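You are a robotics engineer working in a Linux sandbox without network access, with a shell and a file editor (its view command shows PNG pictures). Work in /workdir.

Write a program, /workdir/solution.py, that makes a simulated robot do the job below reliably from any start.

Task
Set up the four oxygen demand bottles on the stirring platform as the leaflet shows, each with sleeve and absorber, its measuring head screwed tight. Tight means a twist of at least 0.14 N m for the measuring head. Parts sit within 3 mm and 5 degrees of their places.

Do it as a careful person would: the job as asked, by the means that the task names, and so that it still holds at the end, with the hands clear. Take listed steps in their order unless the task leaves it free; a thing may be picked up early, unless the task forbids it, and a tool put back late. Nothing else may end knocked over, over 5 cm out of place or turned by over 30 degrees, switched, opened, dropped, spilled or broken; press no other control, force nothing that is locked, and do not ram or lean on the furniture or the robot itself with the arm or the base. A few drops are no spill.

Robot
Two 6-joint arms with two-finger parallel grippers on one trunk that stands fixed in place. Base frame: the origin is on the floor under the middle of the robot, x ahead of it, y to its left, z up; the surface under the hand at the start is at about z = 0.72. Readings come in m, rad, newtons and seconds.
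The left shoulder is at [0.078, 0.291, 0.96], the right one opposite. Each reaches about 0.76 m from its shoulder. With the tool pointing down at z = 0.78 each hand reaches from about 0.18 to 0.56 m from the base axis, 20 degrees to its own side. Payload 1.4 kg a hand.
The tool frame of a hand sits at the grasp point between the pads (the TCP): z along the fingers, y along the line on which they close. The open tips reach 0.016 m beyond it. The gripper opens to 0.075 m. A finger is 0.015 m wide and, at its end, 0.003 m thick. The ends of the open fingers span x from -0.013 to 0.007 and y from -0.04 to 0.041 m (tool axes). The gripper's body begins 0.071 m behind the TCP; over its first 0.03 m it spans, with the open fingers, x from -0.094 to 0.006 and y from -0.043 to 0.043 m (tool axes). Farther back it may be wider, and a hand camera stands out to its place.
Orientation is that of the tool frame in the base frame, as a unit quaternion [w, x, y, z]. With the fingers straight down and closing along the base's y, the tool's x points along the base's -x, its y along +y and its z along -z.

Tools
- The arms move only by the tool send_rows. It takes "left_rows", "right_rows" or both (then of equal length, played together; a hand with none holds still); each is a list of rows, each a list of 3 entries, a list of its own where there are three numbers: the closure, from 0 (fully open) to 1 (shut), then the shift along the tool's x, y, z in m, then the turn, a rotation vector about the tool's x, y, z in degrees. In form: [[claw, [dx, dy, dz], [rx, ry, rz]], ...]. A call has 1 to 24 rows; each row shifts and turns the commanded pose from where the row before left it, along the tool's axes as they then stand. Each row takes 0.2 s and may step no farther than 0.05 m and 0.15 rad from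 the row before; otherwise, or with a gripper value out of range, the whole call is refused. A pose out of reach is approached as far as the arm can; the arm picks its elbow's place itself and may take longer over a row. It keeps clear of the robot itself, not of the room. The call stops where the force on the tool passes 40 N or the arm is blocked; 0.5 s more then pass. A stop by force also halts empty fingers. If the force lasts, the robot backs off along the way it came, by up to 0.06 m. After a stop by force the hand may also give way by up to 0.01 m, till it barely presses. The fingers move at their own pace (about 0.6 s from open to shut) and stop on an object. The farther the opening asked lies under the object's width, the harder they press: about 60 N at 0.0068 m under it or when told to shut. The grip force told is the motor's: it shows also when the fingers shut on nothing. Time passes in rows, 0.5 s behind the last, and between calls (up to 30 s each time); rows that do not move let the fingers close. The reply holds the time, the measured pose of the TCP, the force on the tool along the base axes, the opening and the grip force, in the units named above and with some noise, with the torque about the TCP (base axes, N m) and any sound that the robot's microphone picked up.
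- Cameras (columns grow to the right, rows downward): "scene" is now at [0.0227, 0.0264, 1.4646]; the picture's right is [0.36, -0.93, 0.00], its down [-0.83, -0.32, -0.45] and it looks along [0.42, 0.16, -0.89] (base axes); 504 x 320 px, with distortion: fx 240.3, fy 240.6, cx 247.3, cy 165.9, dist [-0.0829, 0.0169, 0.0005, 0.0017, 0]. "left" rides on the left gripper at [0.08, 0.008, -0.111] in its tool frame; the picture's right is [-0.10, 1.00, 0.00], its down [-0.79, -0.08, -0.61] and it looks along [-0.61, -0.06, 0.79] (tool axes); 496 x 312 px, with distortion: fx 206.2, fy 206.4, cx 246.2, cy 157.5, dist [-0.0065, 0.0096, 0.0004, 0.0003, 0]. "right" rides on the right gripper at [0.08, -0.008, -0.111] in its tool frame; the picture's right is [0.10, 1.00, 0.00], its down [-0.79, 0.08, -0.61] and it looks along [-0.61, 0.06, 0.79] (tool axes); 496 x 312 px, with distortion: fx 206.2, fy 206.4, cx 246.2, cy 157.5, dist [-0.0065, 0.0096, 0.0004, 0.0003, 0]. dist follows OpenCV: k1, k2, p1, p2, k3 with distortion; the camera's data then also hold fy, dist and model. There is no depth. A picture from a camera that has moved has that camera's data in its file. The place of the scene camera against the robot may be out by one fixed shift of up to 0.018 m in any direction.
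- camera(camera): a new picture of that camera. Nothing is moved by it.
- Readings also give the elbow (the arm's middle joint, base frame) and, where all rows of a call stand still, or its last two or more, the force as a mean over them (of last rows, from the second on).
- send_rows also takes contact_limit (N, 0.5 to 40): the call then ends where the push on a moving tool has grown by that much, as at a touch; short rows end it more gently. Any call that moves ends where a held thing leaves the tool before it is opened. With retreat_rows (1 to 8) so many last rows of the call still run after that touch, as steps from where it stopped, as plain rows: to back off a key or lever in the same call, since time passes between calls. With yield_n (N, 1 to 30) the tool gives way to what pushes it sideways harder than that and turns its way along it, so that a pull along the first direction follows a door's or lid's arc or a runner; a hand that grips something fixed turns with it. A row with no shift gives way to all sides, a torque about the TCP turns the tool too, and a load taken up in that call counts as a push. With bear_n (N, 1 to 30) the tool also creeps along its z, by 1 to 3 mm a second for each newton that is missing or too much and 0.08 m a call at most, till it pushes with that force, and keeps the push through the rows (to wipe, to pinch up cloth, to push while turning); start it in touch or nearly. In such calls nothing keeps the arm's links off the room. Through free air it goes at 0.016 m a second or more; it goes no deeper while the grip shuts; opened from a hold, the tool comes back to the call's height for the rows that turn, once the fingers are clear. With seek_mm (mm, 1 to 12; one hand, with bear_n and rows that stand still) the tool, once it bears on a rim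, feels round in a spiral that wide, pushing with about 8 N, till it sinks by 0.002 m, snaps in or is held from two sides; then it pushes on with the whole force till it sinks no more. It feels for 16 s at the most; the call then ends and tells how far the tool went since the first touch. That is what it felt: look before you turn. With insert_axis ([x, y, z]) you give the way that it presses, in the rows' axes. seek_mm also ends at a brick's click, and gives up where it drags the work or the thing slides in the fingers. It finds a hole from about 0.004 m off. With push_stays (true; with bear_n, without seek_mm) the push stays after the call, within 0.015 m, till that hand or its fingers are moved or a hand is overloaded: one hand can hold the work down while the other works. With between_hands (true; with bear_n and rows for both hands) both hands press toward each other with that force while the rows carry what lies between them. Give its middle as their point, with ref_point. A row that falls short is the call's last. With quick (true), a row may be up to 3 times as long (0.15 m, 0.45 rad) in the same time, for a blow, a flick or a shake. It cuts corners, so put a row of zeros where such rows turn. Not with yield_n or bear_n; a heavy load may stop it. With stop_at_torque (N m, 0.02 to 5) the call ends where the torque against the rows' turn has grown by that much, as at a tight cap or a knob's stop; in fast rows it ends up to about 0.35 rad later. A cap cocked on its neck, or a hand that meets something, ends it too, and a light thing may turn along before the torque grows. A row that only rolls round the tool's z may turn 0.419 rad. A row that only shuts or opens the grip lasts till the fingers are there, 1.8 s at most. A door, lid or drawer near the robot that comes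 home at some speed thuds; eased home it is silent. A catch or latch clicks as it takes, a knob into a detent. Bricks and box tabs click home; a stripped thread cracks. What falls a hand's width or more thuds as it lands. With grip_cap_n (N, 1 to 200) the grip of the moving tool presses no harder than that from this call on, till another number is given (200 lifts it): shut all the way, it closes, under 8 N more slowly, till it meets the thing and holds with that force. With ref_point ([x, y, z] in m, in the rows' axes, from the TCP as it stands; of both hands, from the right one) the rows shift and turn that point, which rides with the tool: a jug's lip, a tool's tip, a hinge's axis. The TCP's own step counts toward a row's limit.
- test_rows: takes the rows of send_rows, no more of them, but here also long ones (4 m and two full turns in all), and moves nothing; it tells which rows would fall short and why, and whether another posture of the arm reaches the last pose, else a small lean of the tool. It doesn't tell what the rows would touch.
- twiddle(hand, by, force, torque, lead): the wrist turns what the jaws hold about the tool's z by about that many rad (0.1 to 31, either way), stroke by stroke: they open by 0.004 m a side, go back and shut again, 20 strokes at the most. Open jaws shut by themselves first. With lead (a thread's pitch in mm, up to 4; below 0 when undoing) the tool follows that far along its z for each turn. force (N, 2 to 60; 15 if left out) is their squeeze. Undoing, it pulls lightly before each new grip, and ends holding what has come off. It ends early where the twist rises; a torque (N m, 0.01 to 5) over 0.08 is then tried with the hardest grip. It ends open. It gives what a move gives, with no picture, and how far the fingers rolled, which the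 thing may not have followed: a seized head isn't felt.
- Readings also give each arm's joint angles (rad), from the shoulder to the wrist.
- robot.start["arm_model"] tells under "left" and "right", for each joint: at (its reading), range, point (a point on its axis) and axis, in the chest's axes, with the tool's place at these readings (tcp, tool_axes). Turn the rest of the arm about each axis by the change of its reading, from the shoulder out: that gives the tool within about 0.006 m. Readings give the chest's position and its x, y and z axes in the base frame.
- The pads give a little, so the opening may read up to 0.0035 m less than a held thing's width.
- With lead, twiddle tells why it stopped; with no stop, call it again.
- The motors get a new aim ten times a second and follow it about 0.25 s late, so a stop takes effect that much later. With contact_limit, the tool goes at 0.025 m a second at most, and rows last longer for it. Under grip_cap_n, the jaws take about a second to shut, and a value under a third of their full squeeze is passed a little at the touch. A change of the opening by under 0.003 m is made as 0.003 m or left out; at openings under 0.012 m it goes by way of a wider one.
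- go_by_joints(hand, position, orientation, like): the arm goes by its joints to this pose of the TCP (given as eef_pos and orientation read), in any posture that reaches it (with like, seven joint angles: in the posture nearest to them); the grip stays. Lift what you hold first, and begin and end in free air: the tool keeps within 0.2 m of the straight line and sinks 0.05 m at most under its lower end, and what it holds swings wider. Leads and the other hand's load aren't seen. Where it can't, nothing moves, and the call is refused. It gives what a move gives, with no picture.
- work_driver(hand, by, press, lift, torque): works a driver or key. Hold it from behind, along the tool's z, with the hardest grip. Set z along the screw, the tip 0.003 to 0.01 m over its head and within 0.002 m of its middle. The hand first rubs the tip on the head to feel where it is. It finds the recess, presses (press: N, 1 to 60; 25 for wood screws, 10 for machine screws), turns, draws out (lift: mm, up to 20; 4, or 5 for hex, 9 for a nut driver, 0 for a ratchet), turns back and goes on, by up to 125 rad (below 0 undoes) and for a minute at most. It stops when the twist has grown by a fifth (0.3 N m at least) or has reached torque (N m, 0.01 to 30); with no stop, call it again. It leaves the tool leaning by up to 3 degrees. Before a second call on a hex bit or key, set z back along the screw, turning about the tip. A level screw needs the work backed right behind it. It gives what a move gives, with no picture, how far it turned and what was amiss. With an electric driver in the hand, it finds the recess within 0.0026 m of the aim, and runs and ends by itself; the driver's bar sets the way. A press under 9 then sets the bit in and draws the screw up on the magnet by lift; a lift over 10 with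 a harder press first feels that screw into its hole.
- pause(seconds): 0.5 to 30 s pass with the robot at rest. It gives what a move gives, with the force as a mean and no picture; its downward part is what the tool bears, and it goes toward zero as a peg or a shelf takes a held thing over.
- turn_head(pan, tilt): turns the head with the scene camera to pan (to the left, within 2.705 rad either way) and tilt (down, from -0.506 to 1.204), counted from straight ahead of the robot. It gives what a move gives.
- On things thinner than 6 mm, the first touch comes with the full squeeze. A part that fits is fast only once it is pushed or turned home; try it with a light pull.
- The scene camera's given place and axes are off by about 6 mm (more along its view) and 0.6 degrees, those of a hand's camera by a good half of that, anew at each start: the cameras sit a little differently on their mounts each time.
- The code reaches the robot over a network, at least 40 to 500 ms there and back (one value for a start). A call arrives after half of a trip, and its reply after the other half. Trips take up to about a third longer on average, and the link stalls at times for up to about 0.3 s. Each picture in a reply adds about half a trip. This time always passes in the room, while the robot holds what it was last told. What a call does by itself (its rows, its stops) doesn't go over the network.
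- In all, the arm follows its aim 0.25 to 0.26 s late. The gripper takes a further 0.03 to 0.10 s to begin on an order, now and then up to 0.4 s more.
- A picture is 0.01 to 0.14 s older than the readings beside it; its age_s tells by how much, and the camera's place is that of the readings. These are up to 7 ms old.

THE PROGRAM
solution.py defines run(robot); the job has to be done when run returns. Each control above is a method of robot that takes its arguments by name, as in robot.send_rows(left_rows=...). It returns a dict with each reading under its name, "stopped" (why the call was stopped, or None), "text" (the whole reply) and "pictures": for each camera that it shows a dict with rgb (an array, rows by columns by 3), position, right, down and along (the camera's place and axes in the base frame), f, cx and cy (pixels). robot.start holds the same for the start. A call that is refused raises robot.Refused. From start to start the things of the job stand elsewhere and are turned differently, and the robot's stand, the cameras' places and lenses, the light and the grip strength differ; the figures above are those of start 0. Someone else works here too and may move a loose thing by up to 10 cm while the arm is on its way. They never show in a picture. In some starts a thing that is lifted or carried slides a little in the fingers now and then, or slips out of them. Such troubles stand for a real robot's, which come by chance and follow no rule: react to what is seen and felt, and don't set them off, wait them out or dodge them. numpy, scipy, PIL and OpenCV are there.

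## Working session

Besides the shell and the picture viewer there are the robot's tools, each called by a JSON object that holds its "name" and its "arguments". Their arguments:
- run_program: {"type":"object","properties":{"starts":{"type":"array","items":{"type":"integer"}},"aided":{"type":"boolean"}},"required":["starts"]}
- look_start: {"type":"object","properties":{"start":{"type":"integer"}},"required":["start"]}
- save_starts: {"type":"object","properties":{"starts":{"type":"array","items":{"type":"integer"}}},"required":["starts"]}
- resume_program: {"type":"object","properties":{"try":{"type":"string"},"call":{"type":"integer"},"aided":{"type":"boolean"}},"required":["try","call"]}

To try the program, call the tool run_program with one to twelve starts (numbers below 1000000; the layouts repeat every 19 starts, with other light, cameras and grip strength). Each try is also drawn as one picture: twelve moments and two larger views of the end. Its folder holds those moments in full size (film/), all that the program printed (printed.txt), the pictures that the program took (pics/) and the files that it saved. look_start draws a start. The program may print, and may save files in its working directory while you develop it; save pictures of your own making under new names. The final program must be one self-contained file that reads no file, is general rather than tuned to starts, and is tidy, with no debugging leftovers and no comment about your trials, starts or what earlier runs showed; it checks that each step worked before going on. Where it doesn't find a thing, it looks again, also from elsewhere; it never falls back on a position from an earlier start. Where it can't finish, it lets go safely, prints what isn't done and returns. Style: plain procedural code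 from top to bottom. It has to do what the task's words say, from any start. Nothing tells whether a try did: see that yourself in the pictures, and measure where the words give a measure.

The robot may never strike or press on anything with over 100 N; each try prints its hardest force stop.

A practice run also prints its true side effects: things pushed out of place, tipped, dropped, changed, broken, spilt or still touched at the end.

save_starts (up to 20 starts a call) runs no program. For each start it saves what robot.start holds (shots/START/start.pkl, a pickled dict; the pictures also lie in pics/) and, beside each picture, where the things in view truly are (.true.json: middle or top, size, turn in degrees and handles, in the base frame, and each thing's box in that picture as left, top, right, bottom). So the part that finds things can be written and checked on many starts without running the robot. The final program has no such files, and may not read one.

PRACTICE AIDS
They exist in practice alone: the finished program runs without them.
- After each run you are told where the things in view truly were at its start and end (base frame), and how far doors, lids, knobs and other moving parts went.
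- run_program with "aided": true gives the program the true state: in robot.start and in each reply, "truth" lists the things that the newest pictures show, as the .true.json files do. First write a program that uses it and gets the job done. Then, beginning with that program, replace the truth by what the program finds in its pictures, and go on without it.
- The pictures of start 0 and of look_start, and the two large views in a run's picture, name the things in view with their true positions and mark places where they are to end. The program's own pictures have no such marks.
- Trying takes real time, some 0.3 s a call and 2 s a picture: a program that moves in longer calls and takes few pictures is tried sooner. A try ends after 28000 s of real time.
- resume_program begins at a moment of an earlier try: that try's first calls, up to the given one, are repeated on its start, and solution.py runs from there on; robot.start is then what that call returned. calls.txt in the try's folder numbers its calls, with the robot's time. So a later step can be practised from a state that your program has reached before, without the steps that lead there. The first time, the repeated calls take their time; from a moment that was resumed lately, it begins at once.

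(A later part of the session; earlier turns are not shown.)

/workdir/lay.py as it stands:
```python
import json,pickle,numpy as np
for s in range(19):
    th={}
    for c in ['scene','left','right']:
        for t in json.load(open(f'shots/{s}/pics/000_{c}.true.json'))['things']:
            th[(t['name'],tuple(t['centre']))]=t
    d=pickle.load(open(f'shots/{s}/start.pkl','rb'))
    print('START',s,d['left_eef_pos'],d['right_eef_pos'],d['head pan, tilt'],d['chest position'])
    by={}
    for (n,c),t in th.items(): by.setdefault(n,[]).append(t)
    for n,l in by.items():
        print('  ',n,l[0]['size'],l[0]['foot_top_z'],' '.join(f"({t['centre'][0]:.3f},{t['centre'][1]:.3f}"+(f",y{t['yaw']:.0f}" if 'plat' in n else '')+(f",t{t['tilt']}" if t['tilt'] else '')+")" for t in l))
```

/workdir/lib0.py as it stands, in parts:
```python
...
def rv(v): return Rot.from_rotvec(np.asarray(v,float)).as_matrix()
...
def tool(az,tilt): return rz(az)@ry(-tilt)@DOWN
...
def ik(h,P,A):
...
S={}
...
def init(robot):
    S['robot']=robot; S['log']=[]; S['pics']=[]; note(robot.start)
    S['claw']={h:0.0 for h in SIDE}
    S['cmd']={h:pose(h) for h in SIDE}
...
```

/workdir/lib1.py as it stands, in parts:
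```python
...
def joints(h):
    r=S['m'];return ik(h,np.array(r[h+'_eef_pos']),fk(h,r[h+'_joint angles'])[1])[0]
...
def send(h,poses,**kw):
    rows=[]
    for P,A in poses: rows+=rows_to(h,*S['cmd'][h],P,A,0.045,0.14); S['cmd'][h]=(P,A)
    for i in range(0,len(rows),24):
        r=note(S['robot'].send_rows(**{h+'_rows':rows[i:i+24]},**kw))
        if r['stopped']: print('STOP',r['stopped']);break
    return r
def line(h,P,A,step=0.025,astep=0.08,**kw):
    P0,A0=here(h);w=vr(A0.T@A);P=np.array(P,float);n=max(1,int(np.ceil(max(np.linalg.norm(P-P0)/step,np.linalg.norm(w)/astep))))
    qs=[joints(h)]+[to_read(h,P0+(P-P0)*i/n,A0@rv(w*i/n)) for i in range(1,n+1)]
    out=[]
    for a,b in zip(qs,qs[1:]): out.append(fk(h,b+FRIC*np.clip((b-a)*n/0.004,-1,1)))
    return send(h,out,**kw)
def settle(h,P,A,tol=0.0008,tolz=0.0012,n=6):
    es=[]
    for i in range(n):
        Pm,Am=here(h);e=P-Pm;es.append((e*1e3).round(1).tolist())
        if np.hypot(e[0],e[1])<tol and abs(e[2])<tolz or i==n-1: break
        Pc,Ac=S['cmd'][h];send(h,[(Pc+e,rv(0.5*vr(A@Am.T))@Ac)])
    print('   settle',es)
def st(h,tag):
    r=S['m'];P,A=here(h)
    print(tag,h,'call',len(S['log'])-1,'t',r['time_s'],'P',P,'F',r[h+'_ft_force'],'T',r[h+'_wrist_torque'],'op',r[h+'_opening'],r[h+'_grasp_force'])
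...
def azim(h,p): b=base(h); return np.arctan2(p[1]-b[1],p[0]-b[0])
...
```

```bash
cd /workdir && python3 lay.py && cat t3.py t4.py t5.py t6.py
```

```text
START 0 [0.291, 0.1658, 0.9859] [0.3646, -0.1495, 0.9473] [0.367, 1.103] [0.0, 0.0002, 0.96]
   stirring platform [0.37, 0.11, 0.042] [0.72, 0.762] (0.564,0.130,y-86)
   oxygen demand bottle [0.056, 0.056, 0.125] [0.72, 0.845] (0.642,0.442) (0.633,0.610) (0.502,0.515) (0.364,0.433)
   rubber sleeve [0.03, 0.029, 0.046] [0.72, 0.766] (0.463,0.381) (0.517,0.396) (0.608,0.364) (0.486,-0.123)
   absorber capsule [0.012, 0.012, 0.05] [0.727, 0.777] (0.380,0.062) (0.399,0.025) (0.419,-0.012) (0.438,-0.049)
   measuring head [0.052, 0.052, 0.054] [0.72, 0.774] (0.310,-0.121) (0.362,-0.212) (0.757,-0.218)
START 1 [0.2721, 0.5779, 0.9486] [0.2708, -0.0388, 0.9782] [0.25, 1.025] [0.0001, -0.0, 0.96]
   stirring platform [0.37, 0.11, 0.042] [0.72, 0.762] (0.452,0.237,y-96)
   oxygen demand bottle [0.056, 0.056, 0.125] [0.72, 0.845] (0.588,0.207) (0.507,0.680) (0.435,0.585) (0.576,0.543)
   rubber sleeve [0.03, 0.029, 0.046] [0.72, 0.766] (0.247,0.451) (0.332,0.608) (0.485,0.512) (0.323,0.547)
   absorber capsule [0.012, 0.012, 0.05] [0.727, 0.777] (0.324,0.146) (0.324,0.104) (0.323,0.062) (0.323,0.020)
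   measuring head [0.052, 0.052, 0.054] [0.72, 0.774] (0.597,-0.028) (0.468,-0.037) (0.489,-0.196)
START 2 [0.2751, 0.443, 0.9692] [0.2936, -0.1587, 1.0146] [0.112, 0.97] [0.0001, 0.0, 0.96]
   stirring platform [0.37, 0.11, 0.042] [0.72, 0.762] (0.613,0.060,y-105)
   oxygen demand bottle [0.056, 0.056, 0.125] [0.72, 0.845] (0.356,0.366) (0.742,0.401) (0.443,0.517) (0.779,0.504)
   rubber sleeve [0.03, 0.029, 0.046] [0.72, 0.766] (0.699,0.316) (0.567,0.334) (0.444,0.403) (0.477,0.071)
   absorber capsule [0.012, 0.012, 0.05] [0.727, 0.777] (0.459,0.005) (0.438,-0.031) (0.416,-0.067) (0.395,-0.104)
   measuring head [0.052, 0.052, 0.054] [0.72, 0.774] (0.540,-0.211) (0.719,-0.226) (0.418,-0.240)
START 3 [0.2894, 0.4235, 0.9958] [0.327, -0.2194, 0.9469] [0.126, 1.049] [-0.0001, -0.0001, 0.96]
   stirring platform [0.37, 0.11, 0.042] [0.72, 0.762] (0.521,0.054,y-91)
   oxygen demand bottle [0.056, 0.056, 0.125] [0.72, 0.845] (0.694,0.385) (0.476,0.333) (0.460,0.432) (0.660,0.127)
   rubber sleeve [0.03, 0.029, 0.046] [0.72, 0.766] (0.363,0.016) (0.545,0.458) (0.422,0.010) (0.298,-0.102)
   absorber capsule [0.012, 0.012, 0.05] [0.727, 0.777] (0.400,-0.059) (0.386,-0.099) (0.372,-0.138) (0.359,-0.178)
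   measuring head [0.052, 0.052, 0.054] [0.72, 0.774] (0.396,-0.297) (0.542,-0.209) (0.716,-0.278)
START 4 [0.2704, 0.0428, 0.9953] [0.3426, -0.1952, 0.9469] [0.126, 1.005] [0.0, -0.0002, 0.9601]
   stirring platform [0.37, 0.11, 0.042] [0.72, 0.762] (0.402,0.016,y-93)
   oxygen demand bottle [0.056, 0.056, 0.125] [0.72, 0.845] (0.498,0.282) (0.579,0.451) (0.247,0.349) (0.428,0.463)
   rubber sleeve [0.03, 0.029, 0.046] [0.72, 0.766] (0.360,0.258) (0.275,0.105) (0.315,0.311) (0.206,-0.138)
   absorber capsule [0.012, 0.012, 0.05] [0.727, 0.777] (0.299,-0.019) (0.296,-0.061) (0.293,-0.103) (0.290,-0.145)
   measuring head [0.052, 0.052, 0.054] [0.72, 0.774] (0.472,-0.320) (0.349,-0.381) (0.541,-0.217)
START 5 [0.222, 0.5011, 0.9942] [0.2692, -0.0387, 0.947] [0.456, 1.063] [-0.0001, -0.0002, 0.9601]
   stirring platform [0.37, 0.11, 0.042] [0.72, 0.762] (0.479,0.190,y-87)
   oxygen demand bottle [0.056, 0.056, 0.125] [0.72, 0.845] (0.487,0.580) (0.676,0.536) (0.286,0.634) (0.489,0.474)
   rubber sleeve [0.03, 0.029, 0.046] [0.72, 0.766] (0.651,0.465) (0.423,0.417) (0.295,0.201) (0.586,0.330)
   absorber capsule [0.012, 0.012, 0.05] [0.727, 0.777] (0.349,0.148) (0.347,0.106) (0.345,0.064) (0.343,0.022)
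   measuring head [0.052, 0.052, 0.054] [0.72, 0.774] (0.316,-0.093) (0.559,-0.067) (0.460,-0.109)
START 6 [0.3015, 0.1415, 1.0224] [0.2576, -0.4652, 1.0128] [0.122, 1.038] [0.0, -0.0, 0.96]
   stirring platform [0.37, 0.11, 0.042] [0.72, 0.762] (0.521,0.107,y-88)
   oxygen demand bottle [0.056, 0.056, 0.125] [0.72, 0.845] (0.726,0.361) (0.590,0.388) (0.689,0.459) (0.345,0.403)
   rubber sleeve [0.03, 0.029, 0.046] [0.72, 0.766] (0.426,0.222) (0.421,0.164) (0.321,0.025) (0.483,0.449)
   absorber capsule [0.012, 0.012, 0.05] [0.727, 0.777] (0.389,0.054) (0.389,0.012) (0.389,-0.030) (0.389,-0.072)
   measuring head [0.052, 0.052, 0.054] [0.72, 0.774] (0.505,-0.152) (0.667,-0.196) (0.423,-0.243)
START 7 [0.2344, 0.4918, 0.9855] [0.3203, -0.0917, 0.9475] [0.382, 1.11] [-0.0, 0.0, 0.9601]
   stirring platform [0.37, 0.11, 0.042] [0.72, 0.762] (0.478,0.165,y-90)
   oxygen demand bottle [0.056, 0.056, 0.125] [0.72, 0.845] (0.517,0.519) (0.525,0.692) (0.269,0.493) (0.642,0.457)
   rubber sleeve [0.03, 0.029, 0.046] [0.72, 0.766] (0.389,0.467) (0.580,0.196) (0.379,0.079) (0.366,-0.087)
   absorber capsule [0.012, 0.012, 0.05] [0.727, 0.777] (0.257,0.128) (0.262,0.087) (0.267,0.045) (0.272,0.003)
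   measuring head [0.052, 0.052, 0.054] [0.72, 0.774] (0.577,-0.148) (0.481,-0.104) (0.460,-0.205)
START 8 [0.3549, 0.4899, 0.9467] [0.3331, -0.2061, 0.9875] [0.318, 1.11] [0.0001, 0.0, 0.96]
   stirring platform [0.37, 0.11, 0.042] [0.72, 0.762] (0.468,0.123,y-96)
   oxygen demand bottle [0.056, 0.056, 0.125] [0.72, 0.845] (0.619,0.537) (0.278,0.601) (0.462,0.464) (0.343,0.387)
   rubber sleeve [0.03, 0.029, 0.046] [0.72, 0.766] (0.186,0.319) (0.353,0.284) (0.359,0.225) (0.276,0.440)
   absorber capsule [0.012, 0.012, 0.05] [0.727, 0.777] (0.267,0.006) (0.261,-0.036) (0.254,-0.077) (0.248,-0.119)
   measuring head [0.052, 0.052, 0.054] [0.72, 0.774] (0.449,-0.215) (0.270,-0.238) (0.424,-0.321)
START 9 [0.2818, 0.4391, 0.9697] [0.3245, -0.2243, 0.9855] [0.216, 0.965] [-0.0001, 0.0, 0.9598]
   stirring platform [0.37, 0.11, 0.042] [0.72, 0.762] (0.620,0.016,y-90)
   oxygen demand bottle [0.056, 0.056, 0.125] [0.72, 0.845] (0.598,0.288) (0.739,0.485) (0.535,0.438) (0.403,0.455)
   rubber sleeve [0.03, 0.029, 0.046] [0.72, 0.766] (0.612,0.511) (0.360,0.322) (0.491,0.198) (0.347,0.105)
   absorber capsule [0.012, 0.012, 0.05] [0.727, 0.777] (0.468,0.015) (0.446,-0.021) (0.424,-0.056) (0.401,-0.092)
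   measuring head [0.052, 0.052, 0.054] [0.72, 0.774] (0.753,-0.347) (0.396,-0.164) (0.632,-0.316)
START 10 [0.368, 0.4601, 0.9474] [0.308, -0.2454, 0.9917] [0.131, 1.094] [0.0001, 0.0002, 0.9599]
   stirring platform [0.37, 0.11, 0.042] [0.72, 0.762] (0.443,0.040,y-92)
   oxygen demand bottle [0.056, 0.056, 0.125] [0.72, 0.845] (0.369,0.332) (0.610,0.333) (0.374,0.518) (0.486,0.456)
   rubber sleeve [0.03, 0.029, 0.046] [0.72, 0.766] (0.234,0.378) (0.227,0.482) (0.292,0.061) (0.238,-0.223)
   absorber capsule [0.012, 0.012, 0.05] [0.727, 0.777] (0.268,0.003) (0.268,-0.039) (0.268,-0.081) (0.268,-0.123)
   measuring head [0.052, 0.052, 0.054] [0.72, 0.774] (0.386,-0.195) (0.544,-0.240) (0.363,-0.354)
START 11 [0.3831, 0.4325, 0.9441] [0.295, -0.2619, 0.9829] [0.286, 1.096] [0.0002, -0.0, 0.96]
   stirring platform [0.37, 0.11, 0.042] [0.72, 0.762] (0.457,0.049,y-83)
   oxygen demand bottle [0.056, 0.056, 0.125] [0.72, 0.845] (0.590,0.223) (0.375,0.341) (0.548,0.414) (0.343,0.425)
   rubber sleeve [0.03, 0.029, 0.046] [0.72, 0.766] (0.462,0.279) (0.284,0.313) (0.245,0.077) (0.603,0.006)
   absorber capsule [0.012, 0.012, 0.05] [0.727, 0.777] (0.331,-0.100) (0.318,-0.140) (0.306,-0.180) (0.293,-0.220)
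   measuring head [0.052, 0.052, 0.054] [0.72, 0.774] (0.434,-0.385) (0.576,-0.216) (0.556,-0.324)
START 12 [0.231, 0.4945, 1.0165] [0.3234, -0.0798, 0.9477] [0.346, 1.089] [-0.0001, 0.0001, 0.9601]
   stirring platform [0.37, 0.11, 0.042] [0.72, 0.762] (0.486,0.203,y-90)
   oxygen demand bottle [0.056, 0.056, 0.125] [0.72, 0.845] (0.674,0.500) (0.430,0.721) (0.410,0.621) (0.451,0.499)
   rubber sleeve [0.03, 0.029, 0.046] [0.72, 0.766] (0.560,0.491) (0.592,0.216) (0.335,0.597) (0.375,0.377)
   absorber capsule [0.012, 0.012, 0.05] [0.727, 0.777] (0.279,0.128) (0.280,0.086) (0.280,0.044) (0.281,0.002)
   measuring head [0.052, 0.052, 0.054] [0.72, 0.774] (0.348,-0.144) (0.376,0.056) (0.610,-0.184)
START 13 [0.3261, 0.2222, 0.9883] [0.2672, -0.0493, 0.9484] [0.375, 1.087] [-0.0001, -0.0001, 0.96]
   stirring platform [0.37, 0.11, 0.042] [0.72, 0.762] (0.390,0.172,y-95)
   oxygen demand bottle [0.056, 0.056, 0.125] [0.72, 0.845] (0.452,0.609) (0.429,0.456) (0.327,0.562) (0.636,0.506)
   rubber sleeve [0.03, 0.029, 0.046] [0.72, 0.766] (0.266,0.215) (0.547,0.410) (0.202,0.286) (0.510,0.111)
   absorber capsule [0.012, 0.012, 0.05] [0.727, 0.777] (0.272,0.143) (0.260,0.103) (0.249,0.062) (0.237,0.022)
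   measuring head [0.052, 0.052, 0.054] [0.72, 0.774] (0.280,-0.098) (0.521,0.033) (0.481,-0.075)
START 14 [0.3077, 0.2479, 0.9743] [0.3238, -0.0815, 0.9477] [0.422, 1.086] [0.0002, -0.0001, 0.9601]
   stirring platform [0.37, 0.11, 0.042] [0.72, 0.762] (0.412,0.202,y-87)
   oxygen demand bottle [0.056, 0.056, 0.125] [0.72, 0.845] (0.224,0.582) (0.506,0.471) (0.414,0.501) (0.510,0.632)
   rubber sleeve [0.03, 0.029, 0.046] [0.72, 0.766] (0.389,0.425) (0.248,0.226) (0.294,0.348) (0.531,0.316)
   absorber capsule [0.012, 0.012, 0.05] [0.727, 0.777] (0.293,0.148) (0.281,0.108) (0.270,0.068) (0.258,0.027)
   measuring head [0.052, 0.052, 0.054] [0.72, 0.774] (0.389,-0.049) (0.300,-0.079) (0.528,-0.151)
START 15 [0.3561, 0.1698, 0.9482] [0.3144, -0.1081, 0.9855] [0.298, 1.134] [-0.0, -0.0, 0.9599]
   stirring platform [0.37, 0.11, 0.042] [0.72, 0.762] (0.519,0.051,y93)
   oxygen demand bottle [0.056, 0.056, 0.125] [0.72, 0.845] (0.474,0.534) (0.357,0.580) (0.447,0.356) (0.754,0.452)
   rubber sleeve [0.03, 0.029, 0.046] [0.72, 0.766] (0.291,0.227) (0.310,0.362) (0.442,0.425) (0.548,0.374)
   absorber capsule [0.012, 0.012, 0.05] [0.727, 0.777] (0.311,0.068) (0.319,0.027) (0.327,-0.014) (0.334,-0.056)
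   measuring head [0.052, 0.052, 0.054] [0.72, 0.774] (0.556,-0.210) (0.402,-0.189) (0.630,-0.046)
START 16 [0.3418, 0.5064, 0.9472] [0.3572, -0.1607, 0.9479] [-0.065, 0.923] [0.0001, 0.0001, 0.96]
   stirring platform [0.37, 0.11, 0.042] [0.72, 0.762] (0.481,-0.009,y75)
   oxygen demand bottle [0.056, 0.056, 0.125] [0.72, 0.845] (0.545,0.344) (0.397,0.243) (0.463,0.473) (0.498,0.564)
   rubber sleeve [0.03, 0.029, 0.046] [0.72, 0.766] (0.254,0.144) (0.385,0.350) (0.353,0.409) (0.575,0.250)
   absorber capsule [0.012, 0.012, 0.05] [0.727, 0.777] (0.315,0.067) (0.317,0.025) (0.320,-0.017) (0.323,-0.059)
   measuring head [0.052, 0.052, 0.054] [0.72, 0.774] (0.313,-0.336) (0.305,-0.253) (0.714,-0.195)
START 17 [0.3631, 0.1552, 0.9471] [0.2586, -0.0843, 1.0153] [0.265, 1.108] [-0.0001, -0.0001, 0.96]
   stirring platform [0.37, 0.11, 0.042] [0.72, 0.762] (0.426,0.115,y-89)
   oxygen demand bottle [0.056, 0.056, 0.125] [0.72, 0.845] (0.359,0.423) (0.239,0.451) (0.500,0.403)
   rubber sleeve [0.03, 0.029, 0.046] [0.72, 0.766] (0.347,0.338) (0.206,0.071) (0.335,-0.165) (0.334,0.169)
   absorber capsule [0.012, 0.012, 0.05] [0.727, 0.777] (0.267,0.109) (0.269,0.067) (0.271,0.025) (0.273,-0.017)
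   measuring head [0.052, 0.052, 0.054] [0.72, 0.774] (0.522,-0.123) (0.411,-0.143) (0.381,-0.273) (0.228,-0.098)
START 18 [0.3366, 0.2067, 0.9799] [0.2846, -0.4295, 0.9724] [0.367, 1.025] [0.0001, 0.0, 0.9601]
   stirring platform [0.37, 0.11, 0.042] [0.72, 0.762] (0.488,0.252,y125)
   oxygen demand bottle [0.056, 0.056, 0.125] [0.72, 0.845] (0.208,0.467) (0.301,0.419) (0.278,0.544) (0.126,0.521)
   rubber sleeve [0.03, 0.029, 0.046] [0.72, 0.766] (0.238,0.345) (0.227,0.282) (0.447,0.080) (0.194,0.170)
   absorber capsule [0.012, 0.012, 0.05] [0.727, 0.777] (0.340,0.024) (0.380,0.009) (0.419,-0.006) (0.459,-0.020)
   measuring head [0.052, 0.052, 0.054] [0.72, 0.774] (0.524,-0.122) (0.629,-0.144) (0.698,0.003)
from vis0 import *; from crop import *; from lib0 import *
from scipy.optimize import least_squares
D=pickle.load(open('runs/004_start3/data.pkl','rb'));P=D['pics']
def mount(h):
    s=-SIDE[h]; R=np.array([[0.0975*s,0.9952,0],[-0.7872,0.0771*s,-0.6119],[-0.609,0.0597*s,0.7909]]).T
    u,_,v=np.linalg.svd(R); return np.array([0.0803,-0.0077*s,-0.1108]),u@v
obs=[]
for s in range(19):
    d=pickle.load(open(f'shots/{s}/start.pkl','rb'))
    for k,h in enumerate(SIDE): obs.append((d['pictures'][h],h,0.075,2*s+k))
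for i,op in zip([19,20,21,22,23],[.056,.038,.019,0,.075]): obs.append((P[i],'left',op,6));obs.append((P[i+22],'right',op,7))
for i in [0,1,4,12,15]: obs.append((P[i],'left',.075,6))
for i in [24,27,34,38]: obs.append((P[i],'right',.075,7))
# vertices x,w,z (mm) going from the outer base over the tip to the inner base
V=np.array([[6.7,18.4,-39.3],[6.7,11.4,-22.3],[6.7,7,-11.5],[6.7,2.4,15],[6.7,0,15.6],[-4,0,16.7],[-18,0,1.7],[-44.5,0,-40.3]],float)
free=[(0,1),(1,1),(2,1),(2,2),(3,1),(5,0),(6,0),(7,0),(3,2)]
def pts(V,op,s,ss):
    X=np.stack([np.interp(ss,np.arange(len(V)),V[:,k]) for k in range(3)],1)/1000; X[:,1]=s*(X[:,1]+op/2); return X
def proj(p,h,c,X):
    t,R=mount(h); return project(p,(X-t-c[:3]/1000)@R@rv(c[3:]/100))
ss=np.concatenate([np.linspace(0.1,2.95,36),[3.3,3.5,3.7],np.linspace(4.3,6.6,24)])
C=np.zeros((38,6))
imgs=[o[0]['rgb'].astype(np.float32) for o in obs]
g=np.stack(np.meshgrid(*[np.arange(-12,12.1,1.5)]*3),-1).reshape(-1,3)
for (p,h,op,k),im in zip(obs[:38],imgs):
    gray=cv2.GaussianBlur(np.log(im.mean(2)+20),(0,0),1.0);sc=0
    for s in(-1,1):
        uv=proj(p,h,C[k],pts(V,op,s,ss));T=proj(p,h,C[k],pts(V,op,s,ss+.01))-uv;n=T[:,::-1]*[1,-1]*-s/np.linalg.norm(T,axis=1)[:,None]
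        t,R=mount(h);U=project(p,(pts(V,op,s,ss)[None]-t-g[:,None]/1000)@R)
        sc=sc+np.clip(sample(gray,U+2*n)-sample(gray,U-2*n),-.5,.5).mean(1)
    C[k,:3]=g[sc.argmax()]
for it,L in enumerate([4,3,2,1.5]):
    M=[]
    for (p,h,op,k),im in zip(obs,imgs):
        for s in(-1,1):
            q=ss[ss<3.9] if op<0.03 else ss
            uv=proj(p,h,C[k],pts(V,op,s,q));T=proj(p,h,C[k],pts(V,op,s,q+.01))-uv;n=T[:,::-1]*[1,-1]*-s/np.linalg.norm(T,axis=1)[:,None]
            o,m=edges(im,uv,n,L,1);ok=m>8;M.append((p,h,op,k,s,q[ok],(uv+o[:,None]*n)[ok],n[ok]))
    def unpack(x):
        W=V.copy()
        for j,f in enumerate(free): W[f]=x[j]
        return W,x[len(free):].reshape(38,6)
    def res(x):
        W,c=unpack(x)
        return np.concatenate([((proj(p,h,c[k],pts(W,op,s,q))-u)*n).sum(1) for p,h,op,k,s,q,u,n in M]+[(c*[.04,.04,.04,.5,.5,.5]).ravel()])
    x=np.concatenate([[V[f] for f in free],C.ravel()])
    sp=np.zeros((len(res(x)),len(x)),bool);sp[:,:len(free)]=1;i=0
    for m in M: sp[i:i+len(m[5]),len(free)+6*m[3]:len(free)+6*m[3]+6]=1;i+=len(m[5])
    sp[i:,len(free):]=np.eye(228)
    r=least_squares(res,x,loss='soft_l1',f_scale=0.3,jac_sparsity=sp,max_nfev=60,x_scale="jac");V,C=unpack(r.x)
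    print(it,np.median(abs(r.fun)))
print(V.round(2));print(C.mean(0),C.std(0));print(C[6:8])
f=r.fun[:i];sq=np.concatenate([m[5] for m in M]);sd=np.concatenate([np.full(len(m[5]),m[4]*SIDE[m[1]]) for m in M])
for k in(-1,1): print(np.array([np.median(f[(sq==q)&(sd==k)]) for q in ss]).round(1))
pickle.dump((V,C),open('finger.pkl','wb'))
from vis0 import *; from crop import *; from lib0 import *; from truth3 import *
from scipy.optimize import least_squares
import sys
def register(p,objs,mt,op,rng=np.random.default_rng(0)):
    t0,R0=cam_pose(p); mask=None
    if mt is not None:
        tn,Rn=mount(p['cam']);A=R0@Rn.T;P=t0-A@tn;t0=P+A@mt[0];R0=A@mt[1];mask=finger_mask(p,mt,op)
    else: P=t0
    mp=maps(p,mask);t,R=t0,R0
    sd0=np.array([.004]*3+[.04]*3) if mt is not None else np.array([.012]*3+[.01]*3)
    for sig,f in[(5,1),(2.5,.4),(1.5,.15)]:
        O=scene_points(p,objs,t,R,mask,5);bl={k:cv2.GaussianBlur(m,(0,0),sig*.6) for k,m in mp.items()}
        mu=np.zeros(6);sd=np.diag((sd0*f)**2)
        for it in range(6):
            x=rng.multivariate_normal(mu,sd,300);Rs=Rot.from_rotvec(x[:,3:]).as_matrix();ts=P+x[:,:3]+Rs@(t-P);Rs=Rs@R;sc=0
            for o in O:
                k=o['sil']
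                if k.sum()<2: continue
                U=project(p,(o['X'][k][None]-ts[:,None])@Rs);d=min(sig,2 if o['k'] in('ring','capsule') else 9)*o['n'][k]
                sc=sc+(sample(bl[o['k']],U-d)-sample(bl[o['k']],U+d)).sum(1)/np.sqrt(k.sum())
            e=x[np.argsort(-sc)[:30]];mu=e.mean(0);sd=np.cov(e.T)*1.3+1e-10*np.eye(6)
        t=P+mu[:3]+rv(mu[3:])@(t-P);R=rv(mu[3:])@R
    im=p['rgb'].astype(np.float32)
    for L in[4,3,2,1.5]:
        t,R,O,r=refine(p,im,objs,t,R,mask,L)
    return t,R,O,r,mask
def refine(p,im,objs,t,R,mask,L):
        O=scene_points(p,objs,t,R,mask)
        for o in O:
            d,m=edges(im,o['uv'],o['n'],L);o['m']=m;o['e']=o['uv']+d[:,None]*o['n'];o['w']=ramp(m,4,20)
        X,E,N,w=[np.concatenate([o[k] for o in O]) for k in('X','e','n','w')]
        f=lambda x:np.r_[((project(p,(X-t-x[:3])@rv(x[3:])@R)-E)*N).sum(1)*w,x*[100,100,100,30,30,30]]
        r=least_squares(f,np.zeros(6),loss='cauchy',f_scale=L*.25,x_scale=[1e-3]*3+[1e-2]*3)
        return t+r.x[:3],rv(r.x[3:])@R,O,r
if __name__=='__main__':
    D=pickle.load(open('runs/004_start3/data.pkl','rb'));P=D['pics'];V,C=pickle.load(open('finger.pkl','rb'))
    objs,pl=truth(3); objs+=[('ring',pl[0]+rz(pl[1])@[x*0.085,0,0]) for x in(-1.5,-.5,.5,1.5)]+[('head',np.array([.598,-.383,.72]))]
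    res={};ims=[]
    rd=[D['log'][i-1] for i,r in enumerate(D['log']) if 'taken' in r]
    for i,p in enumerate(P):
        if p['tag']=='claw' or i in(10,11): continue
        h=p['cam'];mt=mount(h,C[6+(h=='right')]) if h!='scene' else None
        t,R,O,r,mask=register(p,objs,mt,.075);res[i]=(t,R,mask,rd[i])
        t0,R0=cam_pose(p)
        if mt:
            tn,Rn=mount(h);A0=R0@Rn.T;P0=t0-A0@tn;A=R@mt[1].T;Pt=t-A@mt[0]
            print(i,h,len(r.fun),np.median(abs(r.fun)).round(2),'dP',((Pt-P0)*1e3).round(1),'dR',np.degrees(vr(A@A0.T)).round(1),'tool',np.degrees(vr(A0.T@A)).round(1),np.round(rd[i][h+'_joint angles'],2))
        else: print(i,h,np.median(abs(r.fun)).round(2),((t-t0)*1e3).round(1),np.degrees(vr(R@R0.T)).round(2))
    pickle.dump((res,objs),open('reg.pkl','wb'))
from t4 import *
import vis0
D=pickle.load(open('runs/004_start3/data.pkl','rb'));P=D['pics']
res,objs=pickle.load(open('reg.pkl','rb'))
ids=[i for i in res if i not in(4,14,16)]
cams={i:res[i][:2] for i in ids}
o0=[c.copy() for k,c in objs]
# parameter -> list of (kind,vertex,coord)
par=[[('bottle',1,0)],[('bottle',2,0),('bottle',3,0)],[('bottle',2,1)]]+[[('bottle',i,0)] for i in(4,5,6)]+[[('bottle',3,1)],[('bottle',7,0),('bottle',8,0)],[('bottle',8,1),('bottle',9,1)],[('bottle',9,0),('bottle',10,0)],[('bottle',11,0)],[('bottle',12,0),('bottle',13,0)],[('bottle',11,1),('bottle',12,1)]]
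par+=[[('sleeve',1,0)],[('sleeve',2,1)],[('sleeve',2,0),('sleeve',3,0)],[('sleeve',3,1),('sleeve',4,1)],[('sleeve',4,0),('sleeve',5,0)],[('sleeve',5,1),('sleeve',6,1)],[('sleeve',6,0),('sleeve',7,0)],[('sleeve',8,0)],[('sleeve',7,1),('sleeve',8,1)]]
par+=[[('capsule',1,0),('capsule',2,0)],[('capsule',3,0)],[('capsule',3,1),('capsule',4,1)]]
par+=[[('head',1,0)],[('head',2,0),('head',3,0)],[('head',3,1),('head',4,1)],[('head',4,0)],[('head',5,0)],[('head',5,1)],[('head',6,0)],[('head',6,1),('head',7,1)]]
par+=[[('ring',0,0),('ring',3,0),('ring',4,0)],[('ring',1,0),('ring',2,0)],[('ring',0,1),('ring',1,1),('ring',4,1)],[('ring',2,1),('ring',3,1)]]
for it,L in enumerate([2.5,2,1.5,1.5]):
    M=[]
    for n,i in enumerate(ids):
        p=P[i];t,R=cams[i]
        for o in scene_points(p,objs,t,R,res[i][2]):
            d,m=edges(p['rgb'].astype(np.float32),o['uv'],o['n'],L);o['e']=o['uv']+d[:,None]*o['n'];o['w']=ramp(m,4,20);o['c']=n;o['d']=d
            if o['k']=='capsule': o['w']*=o['X'][:,2]>0.752
            M.append(o)
    nP=len(par);nO=len(objs);N=nP+2*nO+6*len(ids)
    for gn in range(4):
        H=np.zeros((N,N));g=np.zeros(N);allr=[]
        for o in M:
            p=P[ids[o['c']]];t,R=cams[ids[o['c']]];pr=PROF[o['k']];c=objs[o['j']][1]
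            X=surf(pr,o['s'],o['ph'])+c;f=lambda X:(project(p,(X-t)@R)*o['n']).sum(1)
            r=f(X)-(o['e']*o['n']).sum(1);G=np.stack([(f(X+e*1e-5)-f(X))/1e-5 for e in np.eye(3)],1)
            J=np.zeros((len(r),N))
            for a,q in enumerate(par):
                if q[0][0]==o['k']:
                    pp=pr.copy()
                    for _,v,k in q: pp[v,k]+=1
                    J[:,a]=(G*(surf(pp,o['s'],o['ph'])+c-X)).sum(1)
            J[:,nP+2*o['j']:nP+2*o['j']+2]=G[:,:2];b=nP+2*nO+6*o['c'];J[:,b:b+3]=-G;J[:,b+3:b+6]=-np.cross(X-t,G)
            w=o['w']/(1+(r/(.2*L))**2)/0.5**2;H+=J.T@(J*w[:,None]);g+=J.T@(w*r);allr.append(r);o['r']=r
        H[:nP,:nP]+=np.eye(nP)/0.001**2
        for j,(k,c) in enumerate(objs):
            s=1/(0.003 if k=='ring' else 0.0001)**2;a=nP+2*j;H[a:a+2,a:a+2]+=np.eye(2)*s;g[a:a+2]+=s*(c-o0[j])[:2]
        x=-np.linalg.solve(H+1e-3*np.eye(N),g)
        for a,q in enumerate(par):
            for k,v,c in q: PROF[k][v,c]+=x[a]
        for j,(k,c) in enumerate(objs): c[:2]+=x[nP+2*j:nP+2*j+2]
        for n,i in enumerate(ids): b=nP+2*nO+6*n;cams[i]=(cams[i][0]+x[b:b+3],rv(x[b+3:b+6])@cams[i][1])
    print(it,np.median(abs(np.concatenate(allr))))
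for k in PROF: print(k,(PROF[k]*1e3).round(2).tolist())
print([(k,((c-a)*1e3).round(1)[:2].tolist()) for (k,c),a in zip(objs,o0)])
for k in PROF:
    s=np.concatenate([o['s'] for o in M if o['k']==k]);r=np.concatenate([o['r'] for o in M if o['k']==k]);q=np.where(s%1==0,s,np.floor(s)+.5)
    print(k,[(float(a),int((q==a).sum()),round(float(np.median(r[q==a])),2),round(float(np.median(abs(r[q==a]))),2)) for a in np.unique(q)])
pickle.dump((cams,objs,PROF),open('ba.pkl','wb'))
def over(i,x0,y0,x1,y1,k):
    im=crop(P[i],x0,y0,x1,y1,k,grid=False)
    for o in scene_points(P[i],objs,*cams[i],res[i][2],1.5):
        for u in o['uv']: cv2.circle(im,(int((u[0]-x0+.5)*k),int((u[1]-y0+.5)*k)),1,(0,255,0),-1)
    return im
cv2.imwrite('v/a.png',vs([hs([over(15,225,95,300,240,4),over(13,320,20,420,120,5),over(37,330,50,395,135,7)]),hs([over(36,200,65,280,155,5),over(9,195,20,320,120,4),over(38,340,40,410,110,6)])]))
from t4 import *
D=pickle.load(open('runs/004_start3/data.pkl','rb'));P=D['pics'];V,C=pickle.load(open('finger.pkl','rb'))
res,_=pickle.load(open('reg.pkl','rb'));cams,objs,_=pickle.load(open('ba.pkl','rb'))
for h in SIDE:
    mt=mount(h,C[6+(h=='right')]);data=[]
    for i in cams:
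        p=P[i]
        if p['cam']!=h: continue
        t0,R0=cam_pose(p);tn,Rn=mount(h);A0=R0@Rn.T;P0=t0-A0@tn;t,R=cams[i];A=R@mt[1].T;Pt=t-A@mt[0]
        q=ik(h,P0,A0)[0];qc=ik(h,*p['cmd'])[0] if i<39 else q;data.append((i,q,Pt,A,qc-q))
        0 and print(i,'dP',((Pt-P0)*1e3).round(1),'dq',np.degrees(ik(h,Pt,A)[0]-q).round(1),'q',q.round(2),'cmd-q',np.degrees(qc-q).round(1),((P0-pose(h,res[i][3])[0])*1e3).round(1))
    def model(x,q,m,e):
        q=q.copy();q[[0,1,3,4,5,6]]+=x[:6];p,A=fk(h,q)
        if m>=3:
            r=np.hypot(*(p-base(h))[:2]);ph=q[1]+q[3]+q[4]-np.pi/2
            q[1]+=x[12]*r;q[3]+=x[13]*(r-.264*np.sin(q[1]));q[4]+=x[14]*np.cos(ph)*.25;p,A=fk(h,q)
        if m>=4: q+=x[15]*np.clip(e/0.005,-1,1)*0.01;p,A=fk(h,q)
        if m>=1: p=p+A@x[6:9]
        if m>=2: A=A@rv(x[9:12])
        return p+x[16:19],A
    for m in range(5):
        f=lambda x:np.concatenate([np.r_[(model(x,q,m,e)[0]-Pt)*1e3,np.degrees(vr(model(x,q,m,e)[1]@A.T))*3] for i,q,Pt,A,e in data]+[x*3])
        r=least_squares(f,np.zeros(19));e=r.fun[:-19].reshape(-1,6)
        print(h,m,'rms',e.std(0)/[1,1,1,3,3,3],np.degrees(r.x[:6]).round(1),(r.x[6:9]*1e3).round(1),np.degrees(r.x[9:12]).round(1),r.x[12:])
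```

View /workdir/start0/pics/000_scene.png

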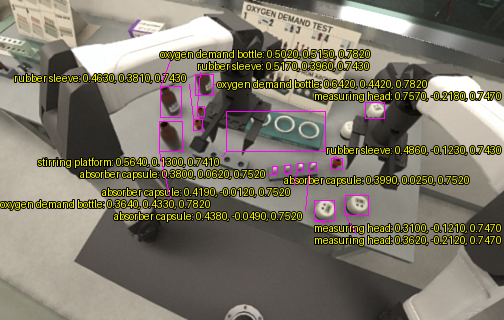

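```bash
cd /workdir && cat > e5.py <<'E'
def run(robot):
    init(robot); h='left'; out=[]
    def rec(tag):
        r=S['m'];out.append((tag,joints(h),ik(h,*S['cmd'][h])[0],r[h+'_ft_force'],r[h+'_wrist_torque']))
    for tilt,p in[(0,[0.30,0.25]),(35,[0.36,0.2]),(50,[0.52,0.25])]:
        S['claw'][h]=1
        A=tool(azim(h,p),np.radians(tilt))
        line(h,[p[0],p[1],0.93],A);line(h,[p[0],p[1],0.76],A);P=np.array([p[0],p[1],0.74]);line(h,P,A,0.01);settle(h,P,A);rec('free')
        Pc,Ac=S['cmd'][h]
        for d in[[0,0,-5],[0,0,-10],[0,0,-20],[0,0,-30],[0,0,-40],[0,0,-50],[0,10,-50],[0,20,-50],[0,-20,-50],[0,0,-50],[-15,0,-50],[-30,0,-50],[0,0,-30],[0,0,-10],[0,0,10]]:
            send(h,[(Pc+np.array(d)/1e3,Ac)]*3);rec(d);st(h,str(d))
        for w in np.eye(3):
            for s in(1,-1):
                send(h,[(Pc+[0,0,-0.04],rv(w*s*0.1)@Ac)]*3);rec('rot')
        line(h,[p[0],p[1],0.93],A)
    pickle.dump(out,open('stiff.pkl','wb'))
E
cat lib0.py lib1.py e5.py > solution.py
```

```text
(no output)
```

{"name": "run_program", "arguments": {"starts": [3], "aided": true}}

```text
start 3: the program ran to its end; ended at 136 s after 91 calls; force stops 7, the hardest at 46 N; side effects: none; picture: runs/008_start3/film.png
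truly, at the start (base frame, m): stirring platform middle [0.521, 0.054, 0.741], turned -91.0 degrees; oxygen demand bottle middle [0.694, 0.385, 0.782], turned -129.0 degrees; rubber sleeve middle [0.363, 0.016, 0.743], turned -117.0 degrees; absorber capsule middle [0.4, -0.059, 0.752], turned -109.0 degrees; oxygen demand bottle middle [0.476, 0.333, 0.782], turned 84.0 degrees; rubber sleeve middle [0.545, 0.458, 0.743], turned -144.0 degrees; absorber capsule middle [0.386, -0.099, 0.752], turned -109.0 degrees; oxygen demand bottle middle [0.46, 0.432, 0.782], turned 119.0 degrees; rubber sleeve middle [0.422, 0.01, 0.743], turned 90.0 degrees; absorber capsule middle [0.372, -0.138, 0.752], turned -109.0 degrees; oxygen demand bottle middle [0.66, 0.127, 0.782], turned 75.0 degrees; rubber sleeve middle [0.298, -0.102, 0.743], turned 77.0 degrees; absorber capsule middle [0.359, -0.178, 0.752], turned -109.0 degrees; measuring head middle [0.396, -0.297, 0.747], turned 153.0 degrees; measuring head middle [0.542, -0.209, 0.747], turned 75.0 degrees; measuring head middle [0.716, -0.278, 0.747], turned 68.0 degrees
truly, at the end (base frame, m): stirring platform middle [0.521, 0.054, 0.741], turned -91.0 degrees; oxygen demand bottle middle [0.694, 0.385, 0.782], turned -129.0 degrees; rubber sleeve middle [0.363, 0.016, 0.743], turned -117.0 degrees; absorber capsule middle [0.4, -0.059, 0.752], turned -109.0 degrees; oxygen demand bottle middle [0.476, 0.333, 0.782], turned 84.0 degrees; rubber sleeve middle [0.545, 0.458, 0.743], turned -144.0 degrees; absorber capsule middle [0.386, -0.099, 0.752], turned -109.0 degrees; oxygen demand bottle middle [0.46, 0.432, 0.782], turned 119.0 degrees; rubber sleeve middle [0.422, 0.01, 0.743], turned 90.0 degrees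; absorber capsule middle [0.372, -0.138, 0.752], turned -109.0 degrees; oxygen demand bottle middle [0.66, 0.127, 0.782], turned 75.0 degrees; rubber sleeve middle [0.298, -0.102, 0.743], turned 77.0 degrees; absorber capsule middle [0.359, -0.178, 0.752], turned -109.0 degrees; measuring head middle [0.396, -0.297, 0.747], turned 153.0 degrees; measuring head middle [0.542, -0.209, 0.747], turned 75.0 degrees; measuring head middle [0.716, -0.278, 0.747], turned 68.0 degrees
] left call 73 t 108.2 P [0.6023 0.2213 0.7384] F [-12.1, 4.1, 17.9] T [0.17, 2.62, -0.31] op 0.0 0.0
   >> ['stops so far: 6, the hardest at 46 N']
[0, 0, -40] left call 74 t 109.5 P [0.6054 0.2208 0.7359] F [-23.7, 6.3, 25.3] T [0.14, 1.76, -0.23] op 0.0 0.1
   >> ['stops so far: 7, the hardest at 46 N', 'stopped in row 2 (left hand): the force on the tool passed its limit at 40 N (the readings are from after the stop); the commanded pose is now the measured one']
STOP stopped in row 2 (left hand): the force on the tool passed its limit at 40 N (the readings are from after the stop); the commanded pose is now the measured one
[0, 0, -50] left call 75 t 110.5 P [0.6059 0.2212 0.7374] F [-0.5, -0.1, 1.1] T [0.11, 0.33, 0.08] op 0.0 0.0
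   >> ['stops so far: 7, the hardest at 46 N']
[0, 10, -50] left call 76 t 111.7 P [0.606  0.2237 0.737 ] F [-4.9, -0.5, 2.6] T [0.05, 0.13, 0.14] op 0.0 0.1
   >> ['stops so far: 7, the hardest at 46 N']
[0, 20, -50] left call 77 t 113.2 P [0.6065 0.2253 0.7369] F [-3.5, -2.8, 3.6] T [0.09, 0.23, 0.18] op 0.0 0.1
   >> ['stops so far: 7, the hardest at 46 N']
[0, -20, -50] left call 78 t 114.4 P [0.6058 0.2196 0.7382] F [3.6, 4.1, -2.5] T [-0.16, -0.28, -0.51] op 0.0 0.0
   >> ['stops so far: 7, the hardest at 46 N']
[0, 0, -50] left call 79 t 115.7 P [0.6057 0.2211 0.7376] F [-1.0, -0.8, 1.0] T [0.09, 0.08, 0.05] op 0.0 0.1
   >> ['stops so far: 7, the hardest at 46 N']
[-15, 0, -50] left call 80 t 117.0 P [0.6048 0.2194 0.739 ] F [1.2, 0.1, 8.7] T [0.25, 2.06, -0.07] op 0.0 0.0
   >> ['stops so far: 7, the hardest at 46 N']
[-30, 0, -50] left call 81 t 118.2 P [0.6037 0.2177 0.7423] F [-1.0, 2.2, 16.0] T [0.36, 3.27, -0.31] op 0.0 0.1
   >> ['stops so far: 7, the hardest at 46 N']
[0, 0, -30] left call 82 t 119.5 P [0.5941 0.2241 0.7461] F [3.1, -1.5, -2.8] T [0.06, -0.08, 0.04] op 0.0 0.0
   >> ['stops so far: 7, the hardest at 46 N']
[0, 0, -10] left call 83 t 120.8 P [0.5782 0.2316 0.7555] F [3.6, -0.8, -3.1] T [-0.01, -0.03, 0.01] op 0.0 0.0
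   >> ['stops so far: 7, the hardest at 46 N']
[0, 0, 10] left call 84 t 122.1 P [0.5589 0.24   0.7626] F [2.4, -0.7, -3.0] T [0.0, -0.02, 0.05] op 0.0 0.2
   >> ['stops so far: 7, the hardest at 46 N']
   >> ['stops so far: 7, the hardest at 46 N']
   >> ['stops so far: 7, the hardest at 46 N']
   >> ['stops so far: 7, the hardest at 46 N']
   >> ['stops so far: 7, the hardest at 46 N']
   >> ['stops so far: 7, the hardest at 46 N']
   >> ['stops so far: 7, the hardest at 46 N']
```

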